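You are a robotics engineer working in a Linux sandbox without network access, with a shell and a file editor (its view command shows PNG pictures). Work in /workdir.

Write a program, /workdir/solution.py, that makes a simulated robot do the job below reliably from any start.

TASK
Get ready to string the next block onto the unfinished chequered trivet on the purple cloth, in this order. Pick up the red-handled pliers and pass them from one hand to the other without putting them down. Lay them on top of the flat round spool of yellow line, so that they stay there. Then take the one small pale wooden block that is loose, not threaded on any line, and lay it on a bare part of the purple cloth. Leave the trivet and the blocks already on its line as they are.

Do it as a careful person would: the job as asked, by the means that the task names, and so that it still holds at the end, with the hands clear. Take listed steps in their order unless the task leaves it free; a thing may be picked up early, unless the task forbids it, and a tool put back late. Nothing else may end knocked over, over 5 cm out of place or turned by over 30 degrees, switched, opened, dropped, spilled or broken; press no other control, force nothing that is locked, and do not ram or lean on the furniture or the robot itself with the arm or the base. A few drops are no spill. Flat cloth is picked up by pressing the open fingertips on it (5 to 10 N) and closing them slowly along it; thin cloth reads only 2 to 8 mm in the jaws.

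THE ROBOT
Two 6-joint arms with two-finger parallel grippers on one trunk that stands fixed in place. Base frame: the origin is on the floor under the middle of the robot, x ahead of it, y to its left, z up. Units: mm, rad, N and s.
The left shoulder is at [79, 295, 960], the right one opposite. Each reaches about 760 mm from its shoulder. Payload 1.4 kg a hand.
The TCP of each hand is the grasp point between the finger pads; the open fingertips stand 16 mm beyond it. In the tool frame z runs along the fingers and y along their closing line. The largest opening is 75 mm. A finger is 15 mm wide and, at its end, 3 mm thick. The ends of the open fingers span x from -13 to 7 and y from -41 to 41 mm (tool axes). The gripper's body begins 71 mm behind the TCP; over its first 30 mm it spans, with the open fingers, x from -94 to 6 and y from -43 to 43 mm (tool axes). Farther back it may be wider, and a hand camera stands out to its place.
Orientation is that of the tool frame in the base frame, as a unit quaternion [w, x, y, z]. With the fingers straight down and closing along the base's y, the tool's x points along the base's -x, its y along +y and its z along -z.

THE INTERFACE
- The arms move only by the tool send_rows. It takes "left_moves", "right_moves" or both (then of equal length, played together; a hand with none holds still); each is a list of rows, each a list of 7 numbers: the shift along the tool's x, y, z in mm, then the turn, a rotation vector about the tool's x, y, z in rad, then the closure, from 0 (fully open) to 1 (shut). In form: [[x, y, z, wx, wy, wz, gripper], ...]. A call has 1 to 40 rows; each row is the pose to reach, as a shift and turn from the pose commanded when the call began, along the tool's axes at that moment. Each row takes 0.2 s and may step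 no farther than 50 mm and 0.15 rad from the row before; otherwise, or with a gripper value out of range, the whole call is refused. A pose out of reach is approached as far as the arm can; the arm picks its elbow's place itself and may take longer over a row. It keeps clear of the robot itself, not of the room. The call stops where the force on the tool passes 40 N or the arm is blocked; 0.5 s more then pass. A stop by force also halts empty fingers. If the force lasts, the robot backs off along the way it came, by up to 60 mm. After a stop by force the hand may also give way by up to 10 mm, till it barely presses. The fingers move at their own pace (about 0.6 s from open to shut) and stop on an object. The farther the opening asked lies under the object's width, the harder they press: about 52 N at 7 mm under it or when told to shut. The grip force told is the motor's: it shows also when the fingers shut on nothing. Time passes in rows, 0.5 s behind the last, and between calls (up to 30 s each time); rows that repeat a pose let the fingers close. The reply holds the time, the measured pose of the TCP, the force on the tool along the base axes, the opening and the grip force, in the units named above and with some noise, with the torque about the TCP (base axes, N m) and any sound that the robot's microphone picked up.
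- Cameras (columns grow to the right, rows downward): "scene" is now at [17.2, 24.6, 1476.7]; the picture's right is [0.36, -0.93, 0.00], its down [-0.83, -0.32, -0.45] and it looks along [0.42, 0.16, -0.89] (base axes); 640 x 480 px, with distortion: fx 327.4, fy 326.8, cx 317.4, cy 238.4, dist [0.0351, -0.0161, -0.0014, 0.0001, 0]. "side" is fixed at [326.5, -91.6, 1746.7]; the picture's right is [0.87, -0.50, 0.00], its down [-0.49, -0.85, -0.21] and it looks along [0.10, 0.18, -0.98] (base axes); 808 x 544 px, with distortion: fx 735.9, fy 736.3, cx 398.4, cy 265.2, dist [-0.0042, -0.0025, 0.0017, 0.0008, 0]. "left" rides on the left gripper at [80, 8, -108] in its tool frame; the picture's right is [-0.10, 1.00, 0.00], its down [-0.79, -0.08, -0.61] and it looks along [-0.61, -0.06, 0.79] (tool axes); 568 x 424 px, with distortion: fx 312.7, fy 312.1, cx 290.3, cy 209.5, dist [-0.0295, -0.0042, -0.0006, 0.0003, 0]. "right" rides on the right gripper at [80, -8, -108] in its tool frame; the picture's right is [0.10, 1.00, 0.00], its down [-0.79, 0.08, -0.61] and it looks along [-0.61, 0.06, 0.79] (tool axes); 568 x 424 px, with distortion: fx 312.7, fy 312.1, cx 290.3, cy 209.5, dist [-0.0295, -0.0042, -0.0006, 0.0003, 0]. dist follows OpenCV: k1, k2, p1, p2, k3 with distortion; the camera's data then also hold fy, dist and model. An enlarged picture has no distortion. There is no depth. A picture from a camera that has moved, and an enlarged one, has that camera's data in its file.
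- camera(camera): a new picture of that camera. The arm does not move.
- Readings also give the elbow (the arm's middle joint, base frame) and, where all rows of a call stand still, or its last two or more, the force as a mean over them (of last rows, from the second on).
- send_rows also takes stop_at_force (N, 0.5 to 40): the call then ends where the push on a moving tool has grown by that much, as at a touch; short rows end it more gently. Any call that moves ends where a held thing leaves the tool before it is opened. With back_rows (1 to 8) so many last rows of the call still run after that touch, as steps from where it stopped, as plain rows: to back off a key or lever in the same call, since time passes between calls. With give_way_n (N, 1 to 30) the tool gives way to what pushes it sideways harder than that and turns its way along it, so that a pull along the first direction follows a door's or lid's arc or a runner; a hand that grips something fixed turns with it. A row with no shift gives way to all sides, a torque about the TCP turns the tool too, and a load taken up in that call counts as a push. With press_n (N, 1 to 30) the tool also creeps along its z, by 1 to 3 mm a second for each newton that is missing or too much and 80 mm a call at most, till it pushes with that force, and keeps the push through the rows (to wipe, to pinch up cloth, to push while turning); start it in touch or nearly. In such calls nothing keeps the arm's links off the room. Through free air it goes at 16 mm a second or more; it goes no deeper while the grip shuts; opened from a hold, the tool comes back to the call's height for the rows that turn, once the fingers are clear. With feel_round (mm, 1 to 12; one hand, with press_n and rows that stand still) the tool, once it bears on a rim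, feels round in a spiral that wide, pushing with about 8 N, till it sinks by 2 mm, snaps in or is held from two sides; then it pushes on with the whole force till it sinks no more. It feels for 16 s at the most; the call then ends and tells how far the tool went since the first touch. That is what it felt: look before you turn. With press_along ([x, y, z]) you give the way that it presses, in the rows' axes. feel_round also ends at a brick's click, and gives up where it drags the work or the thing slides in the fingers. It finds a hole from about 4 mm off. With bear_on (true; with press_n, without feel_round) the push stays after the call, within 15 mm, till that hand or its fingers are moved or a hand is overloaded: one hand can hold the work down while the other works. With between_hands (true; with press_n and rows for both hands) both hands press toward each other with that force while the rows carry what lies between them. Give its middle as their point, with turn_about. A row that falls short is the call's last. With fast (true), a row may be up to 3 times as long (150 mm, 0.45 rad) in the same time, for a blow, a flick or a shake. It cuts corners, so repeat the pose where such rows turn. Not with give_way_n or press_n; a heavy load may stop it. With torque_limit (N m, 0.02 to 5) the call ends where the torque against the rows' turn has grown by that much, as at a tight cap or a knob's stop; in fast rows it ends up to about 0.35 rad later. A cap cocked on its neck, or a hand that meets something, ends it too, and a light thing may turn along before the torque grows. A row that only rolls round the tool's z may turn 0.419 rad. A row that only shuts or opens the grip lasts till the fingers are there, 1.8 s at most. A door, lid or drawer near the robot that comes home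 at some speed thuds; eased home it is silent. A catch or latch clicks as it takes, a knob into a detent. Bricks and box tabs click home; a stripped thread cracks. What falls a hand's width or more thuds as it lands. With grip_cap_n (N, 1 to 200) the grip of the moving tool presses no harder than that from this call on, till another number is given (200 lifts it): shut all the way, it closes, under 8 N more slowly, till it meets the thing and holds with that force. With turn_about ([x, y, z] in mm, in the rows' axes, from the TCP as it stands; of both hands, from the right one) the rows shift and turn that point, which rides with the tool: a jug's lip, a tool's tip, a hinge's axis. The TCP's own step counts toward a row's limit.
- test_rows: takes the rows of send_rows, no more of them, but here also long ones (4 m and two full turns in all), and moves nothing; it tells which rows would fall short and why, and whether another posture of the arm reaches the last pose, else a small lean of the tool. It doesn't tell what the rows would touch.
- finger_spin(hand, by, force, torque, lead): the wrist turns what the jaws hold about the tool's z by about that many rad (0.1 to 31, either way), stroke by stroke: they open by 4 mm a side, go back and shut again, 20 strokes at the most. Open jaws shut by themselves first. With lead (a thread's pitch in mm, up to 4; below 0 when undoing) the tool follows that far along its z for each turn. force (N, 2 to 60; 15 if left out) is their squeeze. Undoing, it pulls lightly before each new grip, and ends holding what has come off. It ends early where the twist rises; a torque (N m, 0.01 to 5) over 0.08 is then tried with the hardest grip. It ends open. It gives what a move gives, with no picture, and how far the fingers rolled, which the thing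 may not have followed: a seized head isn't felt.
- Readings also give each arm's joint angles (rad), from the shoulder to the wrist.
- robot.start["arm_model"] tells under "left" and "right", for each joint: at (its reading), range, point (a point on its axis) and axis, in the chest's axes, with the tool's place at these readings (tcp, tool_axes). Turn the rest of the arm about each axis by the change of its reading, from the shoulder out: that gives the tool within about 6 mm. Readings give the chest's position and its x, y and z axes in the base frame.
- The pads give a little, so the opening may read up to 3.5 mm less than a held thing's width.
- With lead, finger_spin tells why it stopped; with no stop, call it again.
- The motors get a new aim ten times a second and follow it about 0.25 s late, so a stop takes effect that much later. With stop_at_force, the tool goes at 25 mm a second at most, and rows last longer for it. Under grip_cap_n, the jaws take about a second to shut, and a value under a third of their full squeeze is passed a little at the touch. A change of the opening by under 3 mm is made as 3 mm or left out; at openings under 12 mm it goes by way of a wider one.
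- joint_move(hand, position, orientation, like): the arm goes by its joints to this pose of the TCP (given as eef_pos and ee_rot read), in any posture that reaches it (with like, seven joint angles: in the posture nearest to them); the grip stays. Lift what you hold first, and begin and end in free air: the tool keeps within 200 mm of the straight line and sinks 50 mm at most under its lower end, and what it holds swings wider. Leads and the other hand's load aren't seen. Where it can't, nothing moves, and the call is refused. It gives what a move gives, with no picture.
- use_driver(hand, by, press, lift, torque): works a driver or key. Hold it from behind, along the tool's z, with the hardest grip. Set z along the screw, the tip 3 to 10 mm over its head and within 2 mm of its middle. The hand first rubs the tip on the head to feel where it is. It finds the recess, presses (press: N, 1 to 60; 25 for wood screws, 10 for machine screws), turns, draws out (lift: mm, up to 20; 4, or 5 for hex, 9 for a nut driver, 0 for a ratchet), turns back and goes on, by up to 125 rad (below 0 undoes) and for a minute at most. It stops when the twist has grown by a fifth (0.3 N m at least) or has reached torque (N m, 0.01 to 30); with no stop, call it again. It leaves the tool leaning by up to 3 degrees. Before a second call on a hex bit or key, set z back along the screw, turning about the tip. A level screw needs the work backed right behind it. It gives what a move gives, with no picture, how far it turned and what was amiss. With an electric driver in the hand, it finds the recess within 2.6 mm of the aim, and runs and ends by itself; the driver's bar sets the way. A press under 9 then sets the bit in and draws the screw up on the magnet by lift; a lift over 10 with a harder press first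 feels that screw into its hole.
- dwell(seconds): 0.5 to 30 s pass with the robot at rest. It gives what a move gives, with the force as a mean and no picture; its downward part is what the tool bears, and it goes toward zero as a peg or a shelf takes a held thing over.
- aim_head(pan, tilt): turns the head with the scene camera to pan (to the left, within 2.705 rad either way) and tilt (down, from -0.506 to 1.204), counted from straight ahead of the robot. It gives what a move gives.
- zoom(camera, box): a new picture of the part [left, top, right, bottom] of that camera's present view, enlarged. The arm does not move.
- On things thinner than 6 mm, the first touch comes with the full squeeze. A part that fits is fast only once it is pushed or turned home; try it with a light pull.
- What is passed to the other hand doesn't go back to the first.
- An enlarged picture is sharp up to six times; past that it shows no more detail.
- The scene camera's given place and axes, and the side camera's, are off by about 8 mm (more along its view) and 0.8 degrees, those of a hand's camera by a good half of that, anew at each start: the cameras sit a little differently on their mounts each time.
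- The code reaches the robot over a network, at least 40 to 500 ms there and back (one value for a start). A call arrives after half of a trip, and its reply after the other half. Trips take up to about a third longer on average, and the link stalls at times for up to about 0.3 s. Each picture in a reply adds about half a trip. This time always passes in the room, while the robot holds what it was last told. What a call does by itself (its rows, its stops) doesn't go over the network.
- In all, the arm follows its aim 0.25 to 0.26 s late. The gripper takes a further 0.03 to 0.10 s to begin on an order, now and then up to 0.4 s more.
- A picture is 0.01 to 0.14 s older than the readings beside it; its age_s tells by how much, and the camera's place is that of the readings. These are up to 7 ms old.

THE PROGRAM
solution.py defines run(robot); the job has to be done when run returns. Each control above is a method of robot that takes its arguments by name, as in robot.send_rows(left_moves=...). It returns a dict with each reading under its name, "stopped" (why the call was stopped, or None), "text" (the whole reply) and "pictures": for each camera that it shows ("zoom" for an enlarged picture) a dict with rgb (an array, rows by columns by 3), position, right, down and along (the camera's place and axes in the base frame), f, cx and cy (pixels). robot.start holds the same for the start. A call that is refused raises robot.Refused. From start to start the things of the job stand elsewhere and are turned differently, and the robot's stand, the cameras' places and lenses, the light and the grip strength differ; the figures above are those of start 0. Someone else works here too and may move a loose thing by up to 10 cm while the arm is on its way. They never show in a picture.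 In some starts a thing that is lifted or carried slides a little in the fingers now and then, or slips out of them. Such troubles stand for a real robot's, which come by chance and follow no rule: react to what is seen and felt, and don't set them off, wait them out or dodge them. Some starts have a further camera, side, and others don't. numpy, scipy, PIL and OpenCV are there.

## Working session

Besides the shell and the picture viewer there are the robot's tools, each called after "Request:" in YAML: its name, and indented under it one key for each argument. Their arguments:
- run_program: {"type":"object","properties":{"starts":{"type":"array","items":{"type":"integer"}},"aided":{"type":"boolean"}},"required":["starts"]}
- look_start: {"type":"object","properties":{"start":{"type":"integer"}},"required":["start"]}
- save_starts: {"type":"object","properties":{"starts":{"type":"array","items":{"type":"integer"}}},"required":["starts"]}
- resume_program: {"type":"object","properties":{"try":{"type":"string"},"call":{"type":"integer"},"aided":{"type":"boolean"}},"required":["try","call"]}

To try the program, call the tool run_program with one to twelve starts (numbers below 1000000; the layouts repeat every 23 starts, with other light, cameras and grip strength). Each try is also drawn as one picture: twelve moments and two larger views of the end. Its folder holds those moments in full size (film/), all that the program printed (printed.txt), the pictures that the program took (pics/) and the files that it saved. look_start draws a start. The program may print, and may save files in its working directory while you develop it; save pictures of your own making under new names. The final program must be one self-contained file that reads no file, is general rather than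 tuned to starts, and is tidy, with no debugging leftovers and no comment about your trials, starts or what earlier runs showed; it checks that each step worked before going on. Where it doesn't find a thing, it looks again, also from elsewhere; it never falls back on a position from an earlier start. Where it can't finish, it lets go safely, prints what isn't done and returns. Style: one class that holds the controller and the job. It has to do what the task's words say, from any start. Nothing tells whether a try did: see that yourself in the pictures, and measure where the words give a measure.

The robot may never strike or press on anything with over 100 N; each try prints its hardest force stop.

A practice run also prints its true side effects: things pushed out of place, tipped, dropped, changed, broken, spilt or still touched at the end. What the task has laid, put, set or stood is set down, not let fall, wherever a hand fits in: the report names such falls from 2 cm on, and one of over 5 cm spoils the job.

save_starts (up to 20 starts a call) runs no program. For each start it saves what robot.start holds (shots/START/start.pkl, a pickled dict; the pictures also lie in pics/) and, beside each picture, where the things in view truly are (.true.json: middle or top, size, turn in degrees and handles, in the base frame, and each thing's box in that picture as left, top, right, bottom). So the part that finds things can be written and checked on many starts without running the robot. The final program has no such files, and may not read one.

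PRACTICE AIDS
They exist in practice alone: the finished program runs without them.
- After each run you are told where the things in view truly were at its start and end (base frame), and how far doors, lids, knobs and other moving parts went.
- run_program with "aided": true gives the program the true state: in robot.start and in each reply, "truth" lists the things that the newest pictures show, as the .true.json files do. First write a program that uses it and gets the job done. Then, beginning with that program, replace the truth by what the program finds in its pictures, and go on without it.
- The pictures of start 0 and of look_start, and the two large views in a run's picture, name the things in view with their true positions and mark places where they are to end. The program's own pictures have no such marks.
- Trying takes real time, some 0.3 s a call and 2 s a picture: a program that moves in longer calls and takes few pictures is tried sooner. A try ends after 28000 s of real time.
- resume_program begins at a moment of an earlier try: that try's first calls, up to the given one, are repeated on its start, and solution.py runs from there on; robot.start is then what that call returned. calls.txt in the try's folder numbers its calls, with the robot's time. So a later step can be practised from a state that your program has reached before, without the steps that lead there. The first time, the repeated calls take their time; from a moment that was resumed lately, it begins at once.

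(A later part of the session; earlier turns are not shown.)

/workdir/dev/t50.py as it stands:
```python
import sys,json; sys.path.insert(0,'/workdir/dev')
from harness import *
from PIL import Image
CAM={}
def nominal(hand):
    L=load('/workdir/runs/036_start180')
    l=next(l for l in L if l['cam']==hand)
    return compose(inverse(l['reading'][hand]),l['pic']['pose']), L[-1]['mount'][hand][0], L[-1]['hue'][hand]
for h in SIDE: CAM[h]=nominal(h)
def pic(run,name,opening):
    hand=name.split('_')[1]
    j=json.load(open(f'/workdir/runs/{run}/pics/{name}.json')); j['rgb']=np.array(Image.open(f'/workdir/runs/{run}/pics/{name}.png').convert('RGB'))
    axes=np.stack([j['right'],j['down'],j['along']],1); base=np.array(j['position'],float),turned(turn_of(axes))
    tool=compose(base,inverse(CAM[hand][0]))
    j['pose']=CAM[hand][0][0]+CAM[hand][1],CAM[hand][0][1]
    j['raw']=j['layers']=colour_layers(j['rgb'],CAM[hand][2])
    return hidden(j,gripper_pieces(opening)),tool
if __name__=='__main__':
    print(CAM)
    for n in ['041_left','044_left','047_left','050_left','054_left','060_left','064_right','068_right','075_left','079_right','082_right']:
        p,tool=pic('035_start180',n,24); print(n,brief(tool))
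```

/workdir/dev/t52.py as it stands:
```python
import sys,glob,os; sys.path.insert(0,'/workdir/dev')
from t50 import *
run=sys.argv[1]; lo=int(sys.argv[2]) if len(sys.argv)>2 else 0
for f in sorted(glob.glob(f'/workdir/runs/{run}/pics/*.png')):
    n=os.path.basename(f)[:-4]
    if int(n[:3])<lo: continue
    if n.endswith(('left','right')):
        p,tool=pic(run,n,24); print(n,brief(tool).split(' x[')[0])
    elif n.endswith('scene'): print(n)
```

View /workdir/dev/ends_050.png

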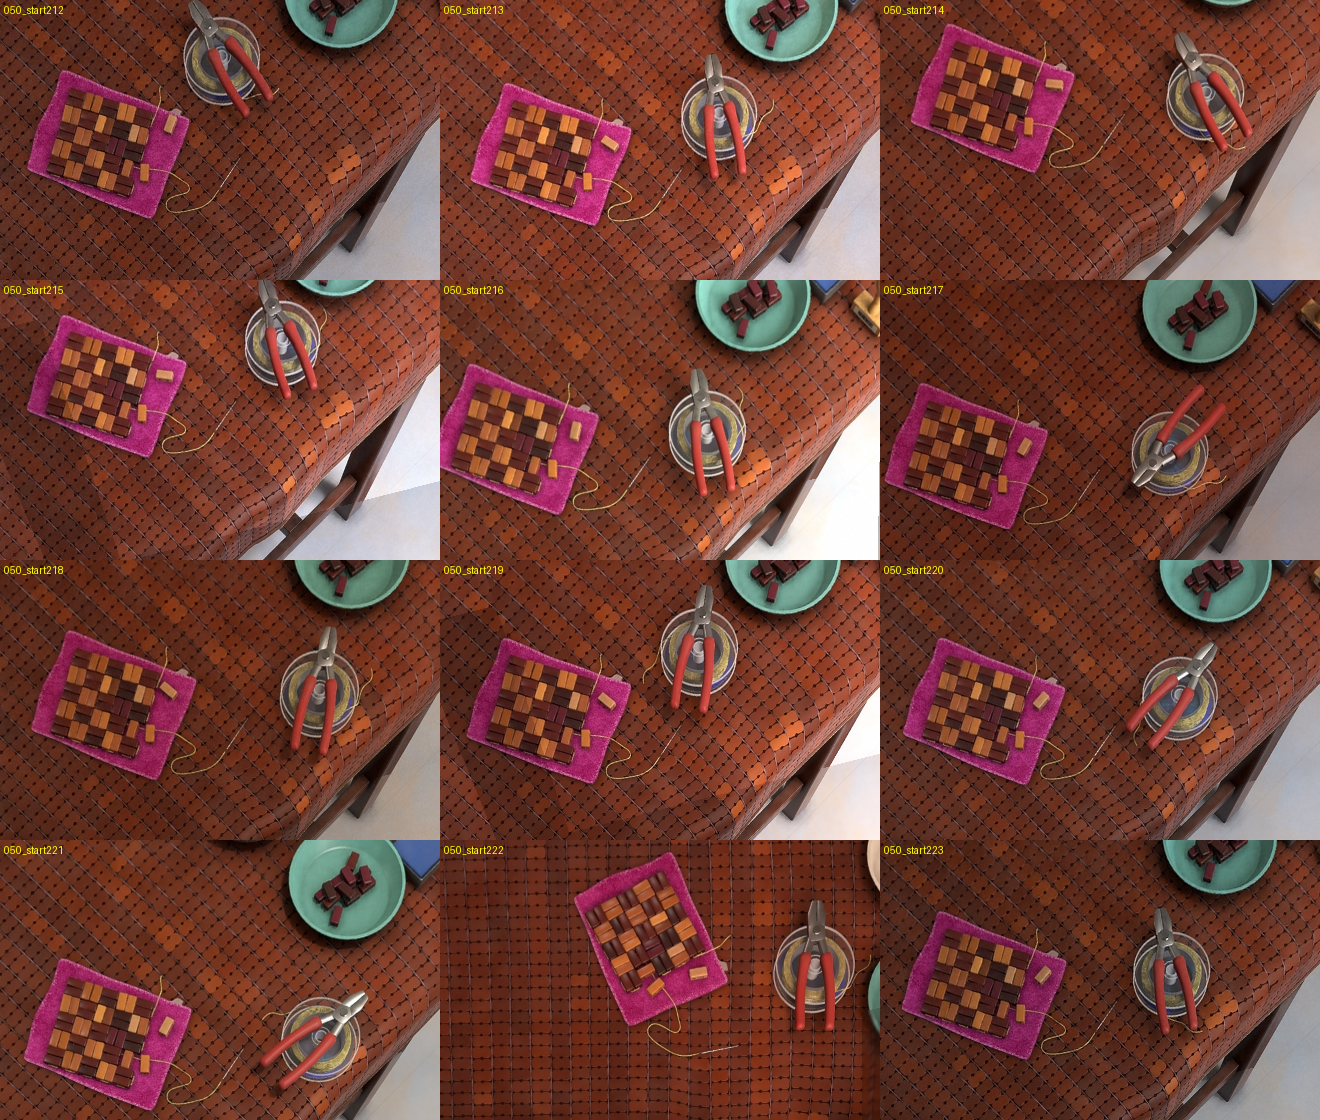

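Request:
run_program:
  starts: [224,225,226,227,228,229,230,231,232,233,234]

```text
start 224: the program ran to its end; ended at 323 s after 116 calls; force stops 0; side effects: none; picture: runs/051_start224/film.png
truly, at the start (base frame, mm): pliers middle [358.0, 454.0, 768.0], turned 103.0 degrees; line spool middle [540.0, -102.0, 771.0], turned 49.0 degrees; pale wooden block middle [703.0, 55.0, 764.0], turned 67.0 degrees; microfibre cloth middle [562.0, 216.0, 761.0], its own corners [[527.0, 336.0, 762.0], [452.0, 153.0, 762.0], [598.0, 93.0, 762.0], [672.0, 282.0, 762.0]], 100% lying open; spool line middle [490.0, -136.0, 763.0]; threading needle middle [518.0, 34.0, 761.0], turned -35.0 degrees; working line middle [495.0, 116.0, 762.0]; outer strung block middle [517.0, 160.0, 766.0], turned -3.0 degrees; block pair middle [497.0, 191.0, 767.0], turned to -0.1 degrees (shut 0.0, open 16.0); inner strung block middle [523.0, 186.0, 766.0], turned -17.0 degrees; block pair middle [547.0, 176.0, 766.0], turned to -0.1 degrees (shut 0.0, open 16.0); block pair middle [527.0, 290.0, 767.0], turned to 0.1 degrees (shut 0.0, open 16.0); block pair middle [505.0, 216.0, 767.0], turned to -0.1 degrees (shut 0.0, open 16.0); block pair middle [572.0, 169.0, 766.0], turned to -0.1 degrees (shut 0.0, open 16.0); block pair middle [520.0, 265.0, 767.0], turned to 0.0 degrees (shut 0.0, open 16.0); block pair middle [530.0, 208.0, 766.0], turned to -0.1 degrees (shut 0.0, open 16.0)
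truly, at the end (base frame, mm): pliers middle [534.0, -92.0, 790.0], turned 10.0 degrees; line spool middle [542.0, -102.0, 771.0], turned 49.0 degrees; pale wooden block middle [580.0, 123.0, 767.0], turned 90.0 degrees; microfibre cloth middle [562.0, 216.0, 761.0], its own corners [[527.0, 336.0, 762.0], [454.0, 152.0, 762.0], [599.0, 94.0, 762.0], [672.0, 282.0, 762.0]], 100% lying open; spool line middle [492.0, -136.0, 763.0]
truly, parts that move: block pair turns from 0 (shut) to 16 (open) degrees: -0.1 at the start, -0.1 to -0 on the way, -0 at the end; block pair turns from 0 (shut) to 16 (open) degrees: -0.1 at the start, -0.1 to 0 on the way, -0 at the end; block pair turns from 0 (shut) to 16 (open) degrees: 0.1 at the start, 0.1 to 0.1 on the way, 0.1 at the end; block pair turns from 0 (shut) to 16 (open) degrees: -0.1 at the start, -0.1 to -0.1 on the way, -0.1 at the end; block pair turns from 0 (shut) to 16 (open) degrees: -0.1 at the start, -0.1 to -0 on the way, -0 at the end; block pair turns from 0 (shut) to 16 (open) degrees: 0 at the start, 0 to 0 on the way, 0 at the end; block pair turns from 0 (shut) to 16 (open) degrees: -0.1 at the start, -0.1 to -0.1 on the way, -0.1 at the end; block pair turns from 0 (shut) to 16 (open) degrees: -0.1 at the start, -0.1 to -0.1 on the way, -0.1 at the end

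start 225: the program ran to its end; ended at 342 s after 119 calls; force stops 0; side effects: none; picture: runs/051_start225/film.png
truly, at the start (base frame, mm): pliers middle [227.0, 465.0, 768.0], turned 39.0 degrees; line spool middle [536.0, -27.0, 771.0], turned -126.0 degrees; pale wooden block middle [715.0, 108.0, 764.0], turned 119.0 degrees; microfibre cloth middle [527.0, 251.0, 761.0], its own corners [[492.0, 371.0, 762.0], [416.0, 188.0, 762.0], [562.0, 129.0, 762.0], [637.0, 317.0, 762.0]], 100% lying open; spool line middle [582.0, 13.0, 764.0]; working line middle [459.0, 152.0, 762.0]; block pair middle [492.0, 325.0, 767.0], turned to 0.1 degrees (shut 0.0, open 16.0); outer strung block middle [481.0, 196.0, 766.0], turned -3.0 degrees; block pair middle [484.0, 301.0, 767.0], turned to 0.0 degrees (shut 0.0, open 16.0); block pair middle [517.0, 318.0, 766.0], turned to 0.1 degrees (shut 0.0, open 16.0); block pair middle [477.0, 276.0, 767.0], turned to -1.5 degrees (shut 0.0, open 16.0); block pair middle [462.0, 226.0, 767.0], turned to -0.1 degrees (shut 0.0, open 16.0); block pair middle [509.0, 293.0, 766.0], turned to 0.0 degrees (shut 0.0, open 16.0); inner strung block middle [487.0, 221.0, 766.0], turned -17.0 degrees; block pair middle [511.0, 212.0, 766.0], turned to -0.1 degrees (shut 0.0, open 16.0); block pair middle [541.0, 310.0, 766.0], turned to 0.1 degrees (shut 0.0, open 16.0)
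truly, at the end (base frame, mm): pliers middle [525.0, -27.0, 790.0], turned 40.0 degrees; line spool middle [539.0, -26.0, 771.0], turned -126.0 degrees; pale wooden block middle [540.0, 159.0, 767.0], turned 131.0 degrees; microfibre cloth middle [527.0, 251.0, 761.0], its own corners [[492.0, 371.0, 762.0], [417.0, 188.0, 762.0], [563.0, 129.0, 762.0], [637.0, 317.0, 762.0]], 100% lying open
truly, parts that move: block pair turns from 0 (shut) to 16 (open) degrees: 0.1 at the start, 0.1 to 0.1 on the way, 0.1 at the end; block pair turns from 0 (shut) to 16 (open) degrees: 0 at the start, 0 to 0.1 on the way, 0.1 at the end; block pair turns from 0 (shut) to 16 (open) degrees: 0.1 at the start, 0.1 to 0.1 on the way, 0.1 at the end; block pair turns from 0 (shut) to 16 (open) degrees: -1.5 at the start, -1.5 to -1.5 on the way, -1.5 at the end; block pair turns from 0 (shut) to 16 (open) degrees: -0.1 at the start, -0.1 to -0 on the way, -0 at the end; block pair turns from 0 (shut) to 16 (open) degrees: 0 at the start, 0 to 0.1 on the way, 0.1 at the end; block pair turns from 0 (shut) to 16 (open) degrees: -0.1 at the start, -0.1 to -0 on the way, -0 at the end; block pair turns from 0 (shut) to 16 (open) degrees: 0.1 at the start, 0.1 to 0.1 on the way, 0.1 at the end

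start 226: the program ran to its end; ended at 380 s after 119 calls; force stops 0; side effects: none; picture: runs/051_start226/film.png
truly, at the start (base frame, mm): pliers middle [285.0, 384.0, 768.0], turned -178.0 degrees; line spool middle [509.0, -78.0, 771.0], turned 167.0 degrees; pale wooden block middle [602.0, 44.0, 764.0], turned -143.0 degrees; microfibre cloth middle [491.0, 216.0, 761.0], its own corners [[456.0, 336.0, 762.0], [381.0, 153.0, 762.0], [527.0, 93.0, 762.0], [601.0, 282.0, 762.0]], 100% lying open; block pair middle [434.0, 216.0, 767.0], turned to -0.1 degrees (shut 0.0, open 16.0); block pair middle [442.0, 241.0, 767.0], turned to -1.5 degrees (shut 0.0, open 16.0); block pair middle [427.0, 191.0, 767.0], turned to -0.1 degrees (shut 0.0, open 16.0); block pair middle [449.0, 265.0, 767.0], turned to 0.0 degrees (shut 0.0, open 16.0); block pair middle [457.0, 290.0, 767.0], turned to 0.1 degrees (shut 0.0, open 16.0); block pair middle [459.0, 208.0, 766.0], turned to -0.1 degrees (shut 0.0, open 16.0); block pair middle [466.0, 233.0, 766.0], turned to -0.8 degrees (shut 0.0, open 16.0); inner strung block middle [452.0, 186.0, 766.0], turned -17.0 degrees; block pair middle [474.0, 258.0, 766.0], turned to 0.0 degrees (shut 0.0, open 16.0); threading needle middle [447.0, 34.0, 761.0], turned -35.0 degrees; outer strung block middle [446.0, 160.0, 766.0], turned -3.0 degrees; spool line middle [563.0, -105.0, 764.0]
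truly, at the end (base frame, mm): pliers middle [501.0, -72.0, 790.0], turned 29.0 degrees; line spool middle [513.0, -76.0, 771.0], turned 166.0 degrees; pale wooden block middle [511.0, 122.0, 767.0], turned 179.0 degrees; microfibre cloth middle [492.0, 215.0, 761.0], its own corners [[456.0, 336.0, 762.0], [385.0, 151.0, 762.0], [530.0, 94.0, 762.0], [601.0, 282.0, 762.0]], 100% lying open; block pair middle [457.0, 290.0, 767.0], turned to 0.0 degrees (shut 0.0, open 16.0); block pair middle [449.0, 265.0, 767.0], turned to 0.1 degrees (shut 0.0, open 16.0); rubber stamp middle [682.0, -308.0, 797.0], turned -135.0 degrees; block pair middle [442.0, 240.0, 767.0], turned to -1.5 degrees (shut 0.0, open 16.0); spool line middle [567.0, -104.0, 764.0]; block pair middle [481.0, 282.0, 766.0], turned to 0.0 degrees (shut 0.0, open 16.0); block pair middle [434.0, 216.0, 767.0], turned to -0.0 degrees (shut 0.0, open 16.0); block pair middle [474.0, 258.0, 766.0], turned to 0.0 degrees (shut 0.0, open 16.0)
truly, parts that move: block pair turns from 0 (shut) to 16 (open) degrees: -0.1 at the start, -0.1 to -0 on the way, -0 at the end; block pair turns from 0 (shut) to 16 (open) degrees: -1.5 at the start, -1.5 to -1.5 on the way, -1.5 at the end; block pair turns from 0 (shut) to 16 (open) degrees: -0.1 at the start, -0.1 to -0.1 on the way, -0.1 at the end; block pair turns from 0 (shut) to 16 (open) degrees: 0 at the start, 0 to 0.1 on the way, 0.1 at the end; block pair turns from 0 (shut) to 16 (open) degrees: 0.1 at the start, 0.1 to 0.1 on the way, 0.1 at the end; block pair turns from 0 (shut) to 16 (open) degrees: -0.1 at the start, -0.1 to -0 on the way, -0 at the end; block pair turns from 0 (shut) to 16 (open) degrees: -0.8 at the start, -0.8 to -0.8 on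 the way, -0.8 at the end; block pair turns from 0 (shut) to 16 (open) degrees: 0 at the start, 0 to 0 on the way, 0 at the end

start 227: the program ran to its end; ended at 469 s after 130 calls; force stops 0; side effects: none; picture: runs/051_start227/film.png
truly, at the start (base frame, mm): pliers middle [333.0, 372.0, 768.0], turned 155.0 degrees; line spool middle [552.0, -94.0, 771.0], turned 142.0 degrees; pale wooden block middle [714.0, 142.0, 764.0], turned -103.0 degrees; microfibre cloth middle [562.0, 216.0, 761.0], its own corners [[527.0, 336.0, 762.0], [452.0, 153.0, 762.0], [598.0, 93.0, 762.0], [672.0, 282.0, 762.0]], 100% lying open; block pair middle [497.0, 191.0, 767.0], turned to -0.1 degrees (shut 0.0, open 16.0); block pair middle [505.0, 216.0, 767.0], turned to -0.1 degrees (shut 0.0, open 16.0); block pair middle [512.0, 241.0, 767.0], turned to -1.5 degrees (shut 0.0, open 16.0); outer strung block middle [516.0, 160.0, 766.0], turned -3.0 degrees; inner strung block middle [523.0, 186.0, 766.0], turned -17.0 degrees; working line middle [495.0, 116.0, 762.0]; block pair middle [520.0, 265.0, 767.0], turned to 0.0 degrees (shut 0.0, open 16.0); block pair middle [530.0, 208.0, 766.0], turned to -0.1 degrees (shut 0.0, open 16.0); block pair middle [537.0, 233.0, 766.0], turned to -0.8 degrees (shut 0.0, open 16.0); block pair middle [527.0, 290.0, 767.0], turned to 0.1 degrees (shut 0.0, open 16.0); block pair middle [544.0, 258.0, 766.0], turned to 0.0 degrees (shut 0.0, open 16.0); block pair middle [547.0, 176.0, 766.0], turned to -0.1 degrees (shut 0.0, open 16.0)
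truly, at the end (base frame, mm): pliers middle [538.0, -92.0, 790.0], turned 29.0 degrees; line spool middle [554.0, -98.0, 771.0], turned 143.0 degrees; pale wooden block middle [575.0, 124.0, 767.0], turned -93.0 degrees; microfibre cloth middle [563.0, 215.0, 761.0], its own corners [[527.0, 336.0, 762.0], [457.0, 150.0, 762.0], [601.0, 94.0, 762.0], [672.0, 282.0, 762.0]], 100% lying open; spool line middle [592.0, -144.0, 764.0]
truly, parts that move: block pair turns from 0 (shut) to 16 (open) degrees: -0.1 at the start, -0.1 to -0.1 on the way, -0.1 at the end; block pair turns from 0 (shut) to 16 (open) degrees: -0.1 at the start, -0.1 to -0.1 on the way, -0.1 at the end; block pair turns from 0 (shut) to 16 (open) degrees: -1.5 at the start, -1.5 to -1.5 on the way, -1.5 at the end; block pair turns from 0 (shut) to 16 (open) degrees: 0 at the start, 0 to 0 on the way, 0 at the end; block pair turns from 0 (shut) to 16 (open) degrees: -0.1 at the start, -0.1 to -0.1 on the way, -0.1 at the end; block pair turns from 0 (shut) to 16 (open) degrees: -0.8 at the start, -0.8 to -0.8 on the way, -0.8 at the end; block pair turns from 0 (shut) to 16 (open) degrees: 0.1 at the start, 0.1 to 0.1 on the way, 0.1 at the end; block pair turns from 0 (shut) to 16 (open) degrees: 0 at the start, 0 to 0 on the way, 0 at the end

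start 228: the program ran to its end; ended at 321 s after 99 calls; force stops 0; side effects: none; picture: runs/051_start228/film.png
truly, at the start (base frame, mm): pliers middle [324.0, 428.0, 768.0], turned 139.0 degrees; line spool middle [487.0, 13.0, 771.0], turned 139.0 degrees; pale wooden block middle [674.0, 78.0, 764.0], turned -177.0 degrees; microfibre cloth middle [491.0, 286.0, 761.0], its own corners [[456.0, 407.0, 762.0], [381.0, 224.0, 762.0], [527.0, 164.0, 762.0], [601.0, 352.0, 762.0]], 100% lying open; spool line middle [522.0, -36.0, 764.0]; block pair middle [427.0, 262.0, 767.0], turned to -0.1 degrees (shut 0.0, open 16.0); working line middle [424.0, 187.0, 762.0]; block pair middle [434.0, 287.0, 767.0], turned to -0.1 degrees (shut 0.0, open 16.0); outer strung block middle [446.0, 231.0, 766.0], turned -3.0 degrees; threading needle middle [447.0, 105.0, 761.0], turned -35.0 degrees; inner strung block middle [452.0, 257.0, 766.0], turned -17.0 degrees; block pair middle [442.0, 311.0, 767.0], turned to -1.5 degrees (shut 0.0, open 16.0); block pair middle [459.0, 279.0, 766.0], turned to -0.1 degrees (shut 0.0, open 16.0); block pair middle [476.0, 247.0, 766.0], turned to -0.1 degrees (shut 0.0, open 16.0); block pair middle [466.0, 304.0, 766.0], turned to -0.8 degrees (shut 0.0, open 16.0); block pair middle [449.0, 336.0, 767.0], turned to 0.0 degrees (shut 0.0, open 16.0)
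truly, at the end (base frame, mm): pliers middle [483.0, 24.0, 790.0], turned 10.0 degrees; line spool middle [490.0, 15.0, 771.0], turned 139.0 degrees; pale wooden block middle [510.0, 197.0, 767.0], turned -179.0 degrees; microfibre cloth middle [491.0, 286.0, 761.0], its own corners [[456.0, 407.0, 762.0], [381.0, 224.0, 762.0], [526.0, 164.0, 762.0], [601.0, 352.0, 762.0]], 100% lying open; block pair middle [457.0, 361.0, 767.0], turned to 0.1 degrees (shut 0.0, open 16.0); block pair middle [449.0, 336.0, 767.0], turned to 0.1 degrees (shut 0.0, open 16.0); block pair middle [442.0, 311.0, 767.0], turned to -1.5 degrees (shut 0.0, open 16.0); block pair middle [434.0, 287.0, 767.0], turned to -0.1 degrees (shut 0.0, open 16.0); block pair middle [481.0, 353.0, 766.0], turned to 0.1 degrees (shut 0.0, open 16.0); block pair middle [474.0, 328.0, 766.0], turned to 0.0 degrees (shut 0.0, open 16.0); block pair middle [427.0, 262.0, 767.0], turned to -0.1 degrees (shut 0.0, open 16.0); block pair middle [466.0, 304.0, 766.0], turned to -0.8 degrees (shut 0.0, open 16.0); rubber stamp middle [682.0, -237.0, 797.0], turned -135.0 degrees; spool line middle [525.0, -35.0, 764.0]; block pair middle [459.0, 279.0, 766.0], turned to -0.1 degrees (shut 0.0, open 16.0)
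truly, parts that move: block pair turns from 0 (shut) to 16 (open) degrees: -0.1 at the start, -0.1 to -0.1 on the way, -0.1 at the end; block pair turns from 0 (shut) to 16 (open) degrees: -0.1 at the start, -0.1 to -0.1 on the way, -0.1 at the end; block pair turns from 0 (shut) to 16 (open) degrees: -1.5 at the start, -1.5 to -1.5 on the way, -1.5 at the end; block pair turns from 0 (shut) to 16 (open) degrees: -0.1 at the start, -0.1 to -0.1 on the way, -0.1 at the end; block pair turns from 0 (shut) to 16 (open) degrees: -0.1 at the start, -0.1 to -0.1 on the way, -0.1 at the end; block pair turns from 0 (shut) to 16 (open) degrees: -0.8 at the start, -0.8 to -0.8 on the way, -0.8 at the end; block pair turns from 0 (shut) to 16 (open) degrees: 0 at the start, 0 to 0.1 on the way, 0.1 at the end; block pair turns from 0 (shut) to 16 (open) degrees: -0.1 at the start, -0.1 to -0.1 on the way, -0.1 at the end

start 229: the program ran to its end; ended at 286 s after 98 calls; force stops 0; side effects: none; picture: runs/051_start229/film.png
truly, at the start (base frame, mm): pliers middle [206.0, 435.0, 768.0], turned -22.0 degrees; line spool middle [583.0, -23.0, 771.0], turned -38.0 degrees; pale wooden block middle [535.0, 62.0, 764.0], turned 169.0 degrees; microfibre cloth middle [527.0, 251.0, 761.0], its own corners [[492.0, 371.0, 762.0], [416.0, 188.0, 762.0], [562.0, 129.0, 762.0], [637.0, 317.0, 762.0]], 100% lying open; block pair middle [462.0, 226.0, 767.0], turned to -0.1 degrees (shut 0.0, open 16.0); block pair middle [470.0, 251.0, 767.0], turned to -0.1 degrees (shut 0.0, open 16.0); block pair middle [477.0, 276.0, 767.0], turned to -1.5 degrees (shut 0.0, open 16.0); outer strung block middle [481.0, 196.0, 766.0], turned -3.0 degrees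; working line middle [459.0, 152.0, 762.0]; inner strung block middle [487.0, 221.0, 766.0], turned -17.0 degrees; block pair middle [494.0, 244.0, 766.0], turned to -0.1 degrees (shut 0.0, open 16.0); block pair middle [484.0, 301.0, 767.0], turned to 0.0 degrees (shut 0.0, open 16.0); block pair middle [502.0, 268.0, 766.0], turned to -0.8 degrees (shut 0.0, open 16.0); block pair middle [511.0, 212.0, 766.0], turned to -0.1 degrees (shut 0.0, open 16.0); block pair middle [492.0, 325.0, 767.0], turned to 0.1 degrees (shut 0.0, open 16.0); block pair middle [509.0, 293.0, 766.0], turned to 0.0 degrees (shut 0.0, open 16.0)
truly, at the end (base frame, mm): pliers middle [575.0, -13.0, 790.0], turned 19.0 degrees; line spool middle [586.0, -22.0, 771.0], turned -40.0 degrees; pale wooden block middle [537.0, 162.0, 767.0], turned 168.0 degrees; microfibre cloth middle [527.0, 251.0, 761.0], its own corners [[492.0, 371.0, 762.0], [417.0, 188.0, 762.0], [563.0, 129.0, 762.0], [637.0, 317.0, 762.0]], 100% lying open; block pair middle [492.0, 325.0, 767.0], turned to 0.1 degrees (shut 0.0, open 16.0); block pair middle [484.0, 301.0, 767.0], turned to 0.1 degrees (shut 0.0, open 16.0); block pair middle [477.0, 276.0, 767.0], turned to -1.5 degrees (shut 0.0, open 16.0)
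truly, parts that move: block pair turns from 0 (shut) to 16 (open) degrees: -0.1 at the start, -0.1 to -0 on the way, -0 at the end; block pair turns from 0 (shut) to 16 (open) degrees: -0.1 at the start, -0.1 to -0.1 on the way, -0.1 at the end; block pair turns from 0 (shut) to 16 (open) degrees: -1.5 at the start, -1.5 to -1.5 on the way, -1.5 at the end; block pair turns from 0 (shut) to 16 (open) degrees: -0.1 at the start, -0.1 to -0 on the way, -0 at the end; block pair turns from 0 (shut) to 16 (open) degrees: 0 at the start, 0 to 0.1 on the way, 0.1 at the end; block pair turns from 0 (shut) to 16 (open) degrees: -0.8 at the start, -0.8 to -0.8 on the way, -0.8 at the end; block pair turns from 0 (shut) to 16 (open) degrees: -0.1 at the start, -0.1 to -0 on the way, -0 at the end; block pair turns from 0 (shut) to 16 (open) degrees: 0.1 at the start, 0.1 to 0.1 on the way, 0.1 at the end

start 230: the program ran to its end; ended at 350 s after 100 calls; force stops 0; side effects: none; picture: runs/051_start230/film.png
truly, at the start (base frame, mm): pliers middle [269.0, 356.0, 768.0], turned -23.0 degrees; line spool middle [496.0, -91.0, 771.0], turned -9.0 degrees; pale wooden block middle [641.0, 28.0, 764.0], turned -134.0 degrees; microfibre cloth middle [491.0, 216.0, 761.0], its own corners [[456.0, 336.0, 762.0], [381.0, 153.0, 762.0], [527.0, 93.0, 762.0], [601.0, 282.0, 762.0]], 100% lying open; block pair middle [427.0, 191.0, 767.0], turned to -0.1 degrees (shut 0.0, open 16.0); working line middle [424.0, 116.0, 762.0]; outer strung block middle [446.0, 160.0, 766.0], turned -3.0 degrees; block pair middle [434.0, 216.0, 767.0], turned to -0.1 degrees (shut 0.0, open 16.0); inner strung block middle [452.0, 186.0, 766.0], turned -17.0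 degrees; block pair middle [459.0, 208.0, 766.0], turned to -0.1 degrees (shut 0.0, open 16.0); block pair middle [442.0, 241.0, 767.0], turned to -1.5 degrees (shut 0.0, open 16.0); block pair middle [476.0, 176.0, 766.0], turned to -0.1 degrees (shut 0.0, open 16.0); block pair middle [466.0, 233.0, 766.0], turned to -0.8 degrees (shut 0.0, open 16.0); block pair middle [484.0, 201.0, 766.0], turned to -0.1 degrees (shut 0.0, open 16.0); block pair middle [449.0, 265.0, 767.0], turned to 0.0 degrees (shut 0.0, open 16.0); block pair middle [501.0, 169.0, 766.0], turned to -0.1 degrees (shut 0.0, open 16.0)
truly, at the end (base frame, mm): pliers middle [489.0, -80.0, 790.0], turned -1.0 degrees; line spool middle [497.0, -91.0, 771.0], turned -9.0 degrees; pale wooden block middle [505.0, 127.0, 767.0], turned -124.0 degrees; microfibre cloth middle [493.0, 214.0, 761.0], its own corners [[455.0, 334.0, 762.0], [386.0, 149.0, 762.0], [532.0, 93.0, 762.0], [601.0, 282.0, 762.0]], 100% lying open; spool line middle [441.0, -67.0, 764.0]; block pair middle [456.0, 288.0, 767.0], turned to 0.0 degrees (shut 0.0, open 16.0)
truly, parts that move: block pair turns from 0 (shut) to 16 (open) degrees: -0.1 at the start, -0.1 to -0.1 on the way, -0.1 at the end; block pair turns from 0 (shut) to 16 (open) degrees: -0.1 at the start, -0.1 to -0.1 on the way, -0.1 at the end; block pair turns from 0 (shut) to 16 (open) degrees: -0.1 at the start, -0.1 to -0.1 on the way, -0.1 at the end; block pair turns from 0 (shut) to 16 (open) degrees: -1.5 at the start, -1.5 to -1.5 on the way, -1.5 at the end; block pair turns from 0 (shut) to 16 (open) degrees: -0.1 at the start, -0.1 to -0.1 on the way, -0.1 at the end; block pair turns from 0 (shut) to 16 (open) degrees: -0.8 at the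 start, -0.8 to -0.8 on the way, -0.8 at the end; block pair turns from 0 (shut) to 16 (open) degrees: -0.1 at the start, -0.1 to -0.1 on the way, -0.1 at the end; block pair turns from 0 (shut) to 16 (open) degrees: 0 at the start, 0 to 0 on the way, 0 at the end

start 231: the program ran to its end; ended at 307 s after 103 calls; force stops 0; side effects: none; picture: runs/051_start231/film.png
truly, at the start (base frame, mm): pliers middle [231.0, 412.0, 768.0], turned 50.0 degrees; line spool middle [483.0, -91.0, 771.0], turned -12.0 degrees; pale wooden block middle [610.0, 89.0, 764.0], turned 79.0 degrees; microfibre cloth middle [491.0, 216.0, 761.0], its own corners [[456.0, 336.0, 762.0], [381.0, 153.0, 762.0], [527.0, 93.0, 762.0], [601.0, 282.0, 762.0]], 100% lying open; block pair middle [427.0, 191.0, 767.0], turned to -0.1 degrees (shut 0.0, open 16.0); working line middle [424.0, 116.0, 762.0]; block pair middle [434.0, 216.0, 767.0], turned to -0.1 degrees (shut 0.0, open 16.0); outer strung block middle [446.0, 160.0, 766.0], turned -3.0 degrees; inner strung block middle [452.0, 186.0, 766.0], turned -17.0 degrees; spool line middle [428.0, -64.0, 764.0]; block pair middle [442.0, 241.0, 767.0], turned to -1.5 degrees (shut 0.0, open 16.0); block pair middle [459.0, 208.0, 766.0], turned to -0.1 degrees (shut 0.0, open 16.0); block pair middle [476.0, 176.0, 766.0], turned to -0.1 degrees (shut 0.0, open 16.0); block pair middle [449.0, 265.0, 767.0], turned to 0.0 degrees (shut 0.0, open 16.0); block pair middle [466.0, 233.0, 766.0], turned to -0.8 degrees (shut 0.0, open 16.0); block pair middle [484.0, 201.0, 766.0], turned to -0.1 degrees (shut 0.0, open 16.0)
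truly, at the end (base frame, mm): pliers middle [485.0, -103.0, 790.0], turned 128.0 degrees; line spool middle [484.0, -91.0, 771.0], turned -12.0 degrees; pale wooden block middle [506.0, 123.0, 767.0], turned 79.0 degrees; microfibre cloth middle [492.0, 216.0, 761.0], its own corners [[456.0, 336.0, 762.0], [382.0, 152.0, 762.0], [528.0, 93.0, 762.0], [601.0, 282.0, 762.0]], 100% lying open; spool line middle [429.0, -64.0, 764.0]; rubber stamp middle [682.0, -308.0, 797.0], turned -135.0 degrees; block pair middle [457.0, 290.0, 767.0], turned to 0.1 degrees (shut 0.0, open 16.0); block pair middle [449.0, 265.0, 767.0], turned to 0.1 degrees (shut 0.0, open 16.0)
truly, parts that move: block pair turns from 0 (shut) to 16 (open) degrees: -0.1 at the start, -0.1 to -0 on the way, -0 at the end; block pair turns from 0 (shut) to 16 (open) degrees: -0.1 at the start, -0.1 to -0.1 on the way, -0.1 at the end; block pair turns from 0 (shut) to 16 (open) degrees: -1.5 at the start, -1.5 to -1.5 on the way, -1.5 at the end; block pair turns from 0 (shut) to 16 (open) degrees: -0.1 at the start, -0.1 to -0 on the way, -0 at the end; block pair turns from 0 (shut) to 16 (open) degrees: -0.1 at the start, -0.1 to -0 on the way, -0 at the end; block pair turns from 0 (shut) to 16 (open) degrees: 0 at the start, 0 to 0.1 on the way, 0.1 at the end; block pair turns from 0 (shut) to 16 (open) degrees: -0.8 at the start, -0.8 to -0.8 on the way, -0.8 at the end; block pair turns from 0 (shut) to 16 (open) degrees: -0.1 at the start, -0.1 to -0 on the way, -0 at the end

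start 232: the program ran to its end; ended at 329 s after 114 calls; force stops 0; side effects: none; picture: runs/051_start232/film.png
truly, at the start (base frame, mm): pliers middle [277.0, 325.0, 768.0], turned 122.0 degrees; line spool middle [589.0, -66.0, 771.0], turned -101.0 degrees; pale wooden block middle [643.0, 120.0, 764.0], turned -136.0 degrees; microfibre cloth middle [562.0, 216.0, 761.0], its own corners [[527.0, 336.0, 762.0], [452.0, 153.0, 762.0], [598.0, 93.0, 762.0], [672.0, 282.0, 762.0]], 100% lying open; block pair middle [497.0, 191.0, 767.0], turned to -0.0 degrees (shut 0.0, open 16.0); working line middle [495.0, 116.0, 762.0]; block pair middle [505.0, 216.0, 767.0], turned to -0.1 degrees (shut 0.0, open 16.0); outer strung block middle [516.0, 160.0, 766.0], turned -3.0 degrees; inner strung block middle [523.0, 186.0, 766.0], turned -17.0 degrees; block pair middle [512.0, 241.0, 767.0], turned to -1.5 degrees (shut 0.0, open 16.0); block pair middle [530.0, 208.0, 766.0], turned to -0.1 degrees (shut 0.0, open 16.0); block pair middle [520.0, 265.0, 767.0], turned to 0.0 degrees (shut 0.0, open 16.0); block pair middle [547.0, 176.0, 766.0], turned to -0.1 degrees (shut 0.0, open 16.0); block pair middle [537.0, 233.0, 766.0], turned to -0.8 degrees (shut 0.0, open 16.0); block pair middle [554.0, 201.0, 766.0], turned to -0.1 degrees (shut 0.0, open 16.0); block pair middle [527.0, 290.0, 767.0], turned to 0.1 degrees (shut 0.0, open 16.0)
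truly, at the end (base frame, mm): pliers middle [583.0, -60.0, 790.0], turned 8.0 degrees; line spool middle [589.0, -66.0, 771.0], turned -101.0 degrees; pale wooden block middle [575.0, 126.0, 767.0], turned -131.0 degrees; microfibre cloth middle [563.0, 216.0, 761.0], its own corners [[527.0, 336.0, 762.0], [455.0, 152.0, 762.0], [599.0, 94.0, 762.0], [672.0, 282.0, 762.0]], 100% lying open
truly, parts that move: block pair turns from 0 (shut) to 16 (open) degrees: -0 at the start, -0 to -0 on the way, -0 at the end; block pair turns from 0 (shut) to 16 (open) degrees: -0.1 at the start, -0.1 to -0.1 on the way, -0.1 at the end; block pair turns from 0 (shut) to 16 (open) degrees: -1.5 at the start, -1.5 to -1.5 on the way, -1.5 at the end; block pair turns from 0 (shut) to 16 (open) degrees: -0.1 at the start, -0.1 to -0.1 on the way, -0.1 at the end; block pair turns from 0 (shut) to 16 (open) degrees: 0 at the start, 0 to 0.1 on the way, 0.1 at the end; block pair turns from 0 (shut) to 16 (open) degrees: -0.1 at the start, -0.1 to -0 on the way, -0 at the end; block pair turns from 0 (shut) to 16 (open) degrees: -0.8 at the start, -0.8 to -0.8 on the way, -0.8 at the end; block pair turns from 0 (shut) to 16 (open) degrees: -0.1 at the start, -0.1 to -0.1 on the way, -0.1 at the end

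start 233: the program ran to its end; ended at 451 s after 146 calls; force stops 0; side effects: none; picture: runs/051_start233/film.png
truly, at the start (base frame, mm): pliers middle [271.0, 418.0, 768.0], turned 121.0 degrees; line spool middle [583.0, -72.0, 771.0], turned 70.0 degrees; pale wooden block middle [700.0, 93.0, 764.0], turned -146.0 degrees; microfibre cloth middle [562.0, 216.0, 761.0], its own corners [[527.0, 336.0, 762.0], [452.0, 153.0, 762.0], [598.0, 93.0, 762.0], [672.0, 282.0, 762.0]], 100% lying open; spool line middle [549.0, -123.0, 764.0]; block pair middle [497.0, 191.0, 767.0], turned to -0.1 degrees (shut 0.0, open 16.0); working line middle [495.0, 116.0, 762.0]; block pair middle [505.0, 216.0, 767.0], turned to -0.1 degrees (shut 0.0, open 16.0); outer strung block middle [517.0, 160.0, 766.0], turned -3.0 degrees; block pair middle [512.0, 241.0, 767.0], turned to -1.5 degrees (shut 0.0, open 16.0); inner strung block middle [523.0, 186.0, 766.0], turned -17.0 degrees; block pair middle [530.0, 208.0, 766.0], turned to -0.1 degrees (shut 0.0, open 16.0); block pair middle [520.0, 265.0, 767.0], turned to 0.0 degrees (shut 0.0, open 16.0); block pair middle [537.0, 233.0, 766.0], turned to -0.8 degrees (shut 0.0, open 16.0); block pair middle [547.0, 176.0, 766.0], turned to -0.1 degrees (shut 0.0, open 16.0); block pair middle [527.0, 290.0, 767.0], turned to 0.1 degrees (shut 0.0, open 16.0)
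truly, at the end (base frame, mm): pliers middle [580.0, -64.0, 790.0], turned 19.0 degrees; line spool middle [584.0, -72.0, 771.0], turned 70.0 degrees; pale wooden block middle [586.0, 127.0, 767.0], turned -158.0 degrees; microfibre cloth middle [562.0, 216.0, 761.0], its own corners [[527.0, 336.0, 762.0], [452.0, 153.0, 762.0], [597.0, 93.0, 762.0], [672.0, 281.0, 762.0]], 100% lying open; spool line middle [549.0, -122.0, 764.0]
truly, parts that move: block pair turns from 0 (shut) to 16 (open) degrees: -0.1 at the start, -0.1 to -0.1 on the way, -0.1 at the end; block pair turns from 0 (shut) to 16 (open) degrees: -0.1 at the start, -0.1 to -0.1 on the way, -0.1 at the end; block pair turns from 0 (shut) to 16 (open) degrees: -1.5 at the start, -1.5 to -1.5 on the way, -1.5 at the end; block pair turns from 0 (shut) to 16 (open) degrees: -0.1 at the start, -0.1 to -0.1 on the way, -0.1 at the end; block pair turns from 0 (shut) to 16 (open) degrees: 0 at the start, 0 to 0.1 on the way, 0.1 at the end; block pair turns from 0 (shut) to 16 (open) degrees: -0.8 at the start, -0.8 to -0.8 on the way, -0.8 at the end; block pair turns from 0 (shut) to 16 (open) degrees: -0.1 at the start, -0.1 to -0.1 on the way, -0.1 at the end; block pair turns from 0 (shut) to 16 (open) degrees: 0.1 at the start, 0.1 to 0.1 on the way, 0.1 at the end

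start 234: the program ran to its end; ended at 319 s after 101 calls; force stops 0; side effects: none; picture: runs/051_start234/film.png
truly, at the start (base frame, mm): pliers middle [292.0, 303.0, 768.0], turned -150.0 degrees; line spool middle [507.0, -61.0, 771.0], turned -3.0 degrees; pale wooden block middle [683.0, 146.0, 764.0], turned 11.0 degrees; microfibre cloth middle [491.0, 216.0, 761.0], its own corners [[456.0, 336.0, 762.0], [381.0, 153.0, 762.0], [527.0, 93.0, 762.0], [601.0, 282.0, 762.0]], 100% lying open; block pair middle [427.0, 191.0, 767.0], turned to -0.1 degrees (shut 0.0, open 16.0); working line middle [424.0, 116.0, 762.0]; block pair middle [434.0, 216.0, 767.0], turned to -0.1 degrees (shut 0.0, open 16.0); outer strung block middle [446.0, 160.0, 766.0], turned -3.0 degrees; inner strung block middle [452.0, 186.0, 766.0], turned -17.0 degrees; block pair middle [442.0, 241.0, 767.0], turned to -1.5 degrees (shut 0.0, open 16.0); block pair middle [459.0, 208.0, 766.0], turned to -0.1 degrees (shut 0.0, open 16.0); spool line middle [449.0, -44.0, 764.0]; block pair middle [476.0, 176.0, 766.0], turned to -0.1 degrees (shut 0.0, open 16.0); block pair middle [449.0, 265.0, 767.0], turned to 0.0 degrees (shut 0.0, open 16.0); block pair middle [466.0, 233.0, 766.0], turned to -0.8 degrees (shut 0.0, open 16.0); block pair middle [484.0, 201.0, 766.0], turned to -0.1 degrees (shut 0.0, open 16.0)
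truly, at the end (base frame, mm): pliers middle [498.0, -50.0, 790.0], turned 0.0 degrees; line spool middle [508.0, -60.0, 771.0], turned -3.0 degrees; pale wooden block middle [508.0, 123.0, 767.0], turned 0.0 degrees; microfibre cloth middle [493.0, 215.0, 761.0], its own corners [[455.0, 335.0, 762.0], [388.0, 149.0, 762.0], [533.0, 94.0, 762.0], [601.0, 283.0, 762.0]], 100% lying open; spool line middle [451.0, -42.0, 764.0]; rubber stamp middle [682.0, -307.0, 797.0], turned -135.0 degrees; block pair middle [456.0, 289.0, 767.0], turned to 0.0 degrees (shut 0.0, open 16.0)
truly, parts that move: block pair turns from 0 (shut) to 16 (open) degrees: -0.1 at the start, -0.1 to -0.1 on the way, -0.1 at the end; block pair turns from 0 (shut) to 16 (open) degrees: -0.1 at the start, -0.1 to -0.1 on the way, -0.1 at the end; block pair turns from 0 (shut) to 16 (open) degrees: -1.5 at the start, -1.5 to -1.5 on the way, -1.5 at the end; block pair turns from 0 (shut) to 16 (open) degrees: -0.1 at the start, -0.1 to -0.1 on the way, -0.1 at the end; block pair turns from 0 (shut) to 16 (open) degrees: -0.1 at the start, -0.1 to -0.1 on the way, -0.1 at the end; block pair turns from 0 (shut) to 16 (open) degrees: 0 at the start, 0 to 0 on the way, 0 at the end; block pair turns from 0 (shut) to 16 (open) degrees: -0.8 at the start, -0.8 to -0.8 on the way, -0.8 at the end; block pair turns from 0 (shut) to 16 (open) degrees: -0.1 at the start, -0.1 to -0.1 on the way, -0.1 at the end
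```

```bash
cd /workdir; cmp solution.py dev/job.py && cmp solution.py runs/051_start234/solution.py && echo same; for d in runs/051_*; do echo -n "${d: -3} [$(cat $d/printed.txt)] "; ls $d/pics/*.png | sed -E 's/.*_([a-z]+)\.png/\1/' | cut -c1 | tr -d '\n'; echo; done; for s in 226 227 232 233; do echo "== $s"; python3 dev/t52.py 051_start$s 9 | sed -E 's/ +/ /g; s/_left/L/; s/_right/R/; s/\.[0-9]?//g; s/ z\(.*//' | tr '\n' ';'; echo; done; python3 dev/ends.py 051; grep -nE "open\(|truth|pickle|print\(|start [0-9]|trial" solution.py
```

```text
same
224 [] lrsslrszzzzllllllrrrrrrrrrrszzzzlllllllllllllllszzzz
225 [] lrsslrszzzzllllllllrrrrrrrrrrszzzzlllllllllllllllszzzz
226 [] lrsslrszzzzlllllszzzzllllllrrrrrrrrrrszzzzllllllllllszzzz
227 [] lrsslrszzzzlllllllrrlrrrrrrrrrrszzzzlllllllllllllllszzzz
228 [] lrsslrszzzzllllllrrrrrrrrrrszzzzllllllllllszzzz
229 [] lrsslrszzzzllllllrrrrrrrrrrszzzzllllllllllszzzz
230 [] lrsslrszzzzllllllrrrrrrrrrrszzzzllllllllllszzzz
231 [] lrsslrszzzzllllllrrrrrrrrrrszzzzllllllllllszzzz
232 [] lrsslrszzzzlllllllrrrrrrrrrrszzzzlllllllllllllllszzzz
233 [] lrsslrszzzzllszzzzllllszzzzllllllrrrrrrrrrrszzzzlllllllllllllllszzzz
234 [] lrsslrszzzzllllllrrrrrrrrrrszzzzllllllllllszzzz
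== 226
015L [334 396 846];018L [329 383 812];020L [329 382 793];023L [328 382 774];027L [334 382 813];036_scene;046L [586 397 843];048L [584 395 813];051L [586 398 796];053L [588 400 779];057L [592 400 846];062L [596 61 915];065R [550 -72 906];067R [569 -32 895];070R [563 -5 890];072R [559 19 893];077R [573 -47 902];083R [464 -95 867];085R [471 -97 835];087R [480 -93 814 ];090R [484 -93 796];097R [471 -99 855];101_scene;110L [574 30 840];112L [585 22 820];114L [591 29 806];117L [598 28 785];120L [584 20 844];122L [477 112 855];125L [482 119 827 ];127L [492 116 807];129L [501 116 788];135L [481 116 845];140_scene;
== 227
019L [294 391 844];024L [292 381 845];027L [290 381 817];029L [289 382 795];033L [287 384 777];037L [288 383 838];045L [566 42 884 ];050R [487 -78 898];054R [ 480 -147 900];062L [440 87 897];066R [496 -39 888];069R [462 -2 899];071R [470 27 903];074R [476 54 896];079R [461 -14 896];086R [ 528 -118 870 ];088R [ 521 -105 843];090R [519 -99 826];093R [ 520 -102 805];100R [ 514 -106 855];104_scene;113L [700 151 838];115L [715 142 802];117L [726 142 783];119L [736 145 767];125L [652 117 822];129L [643 123 836];131L [651 120 811];133L [659 122 793];136L [667 124 773];139L [652 122 829 ];141L [548 126 841];143L [559 129 813];146L [566 131 792];148L [578 127 775];154L [555 128 830];159_scene;
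== 232
018L [258 358 848];022L [286 287 845];025L [291 284 818];027L [291 280 794];030L [292 280 776];034L [292 285 866];041L [475 44 877];045R [524 -46 883];048R [501 -13 879];051R [515 23 884];053R [512 48 880];059R [515 -21 877];066R [557 -61 872 ];069R [560 -59 845];071R [568 -60 830 ];074R [575 -62 807];081R [561 -63 866];086_scene;095L [614 112 841];099L [621 138 844];101L [634 132 819 ];104L [636 126 799];106L [643 121 780];108L [629 136 834];110L [636 128 822];113L [638 121 799];115L [641 118 780];118L [631 126 835];121L [554 137 853];123L [565 132 825];125L [570 126 802];127L [575 121 783 ];134L [559 137 849];138_scene;
== 233
017L [245 450 844];019L [240 462 817];026_scene;033L [323 466 846];035L [328 468 817];038L [326 471 795 ];040L [325 473 776];049_scene;057L [336 469 848];060L [332 470 816];062L [331 474 794];064L [331 475 776];068L [335 473 834];075L [561 55 890];079R [493 -59 892];082R [493 -23 887];084R [489 5 887];087R [483 28 883];092R [488 -40 883];099R [540 -81 870];101R [539 -78 846];104R [543 -75 825];106R [553 -72 808];113R [544 -73 867];117_scene;126L [690 103 838 ];128L [705 91 815];130L [713 89 796];132L [719 90 779 ];138L [631 91 835];142L [614 87 849];144L [623 88 820];146L [632 92 798];148L [640 95 781 ];151L [619 88 832];154L [550 115 848];156L [561 116 822];158L [570 121 801];160L [581 123 782];166L [557 115 835];171_scene;
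(1320, 1120)
712:def footprint(name, pose):
1077:            pliers = find_thing(picture, name, where & grown(footprint("spool", spool), 40), spool[0][2])
1098:                    where &= ~footprint(other, self.places[other])
1107:            self.clutter = grown(grown(self.clutter & (distance_from(footprint(name, pose)) > 18), -8), 8)
1114:            solids.append((footprint("pliers", self.places["pliers"]), SPOOL_HEIGHT + 2 * PLIERS_HALF_HEIGHT))
1295:            free = np.minimum(free, 30 + distance_from(footprint("block", self.places["block"])))
1646:                print("A call was refused:", refusal)
1651:            print("Not done:", words)
```

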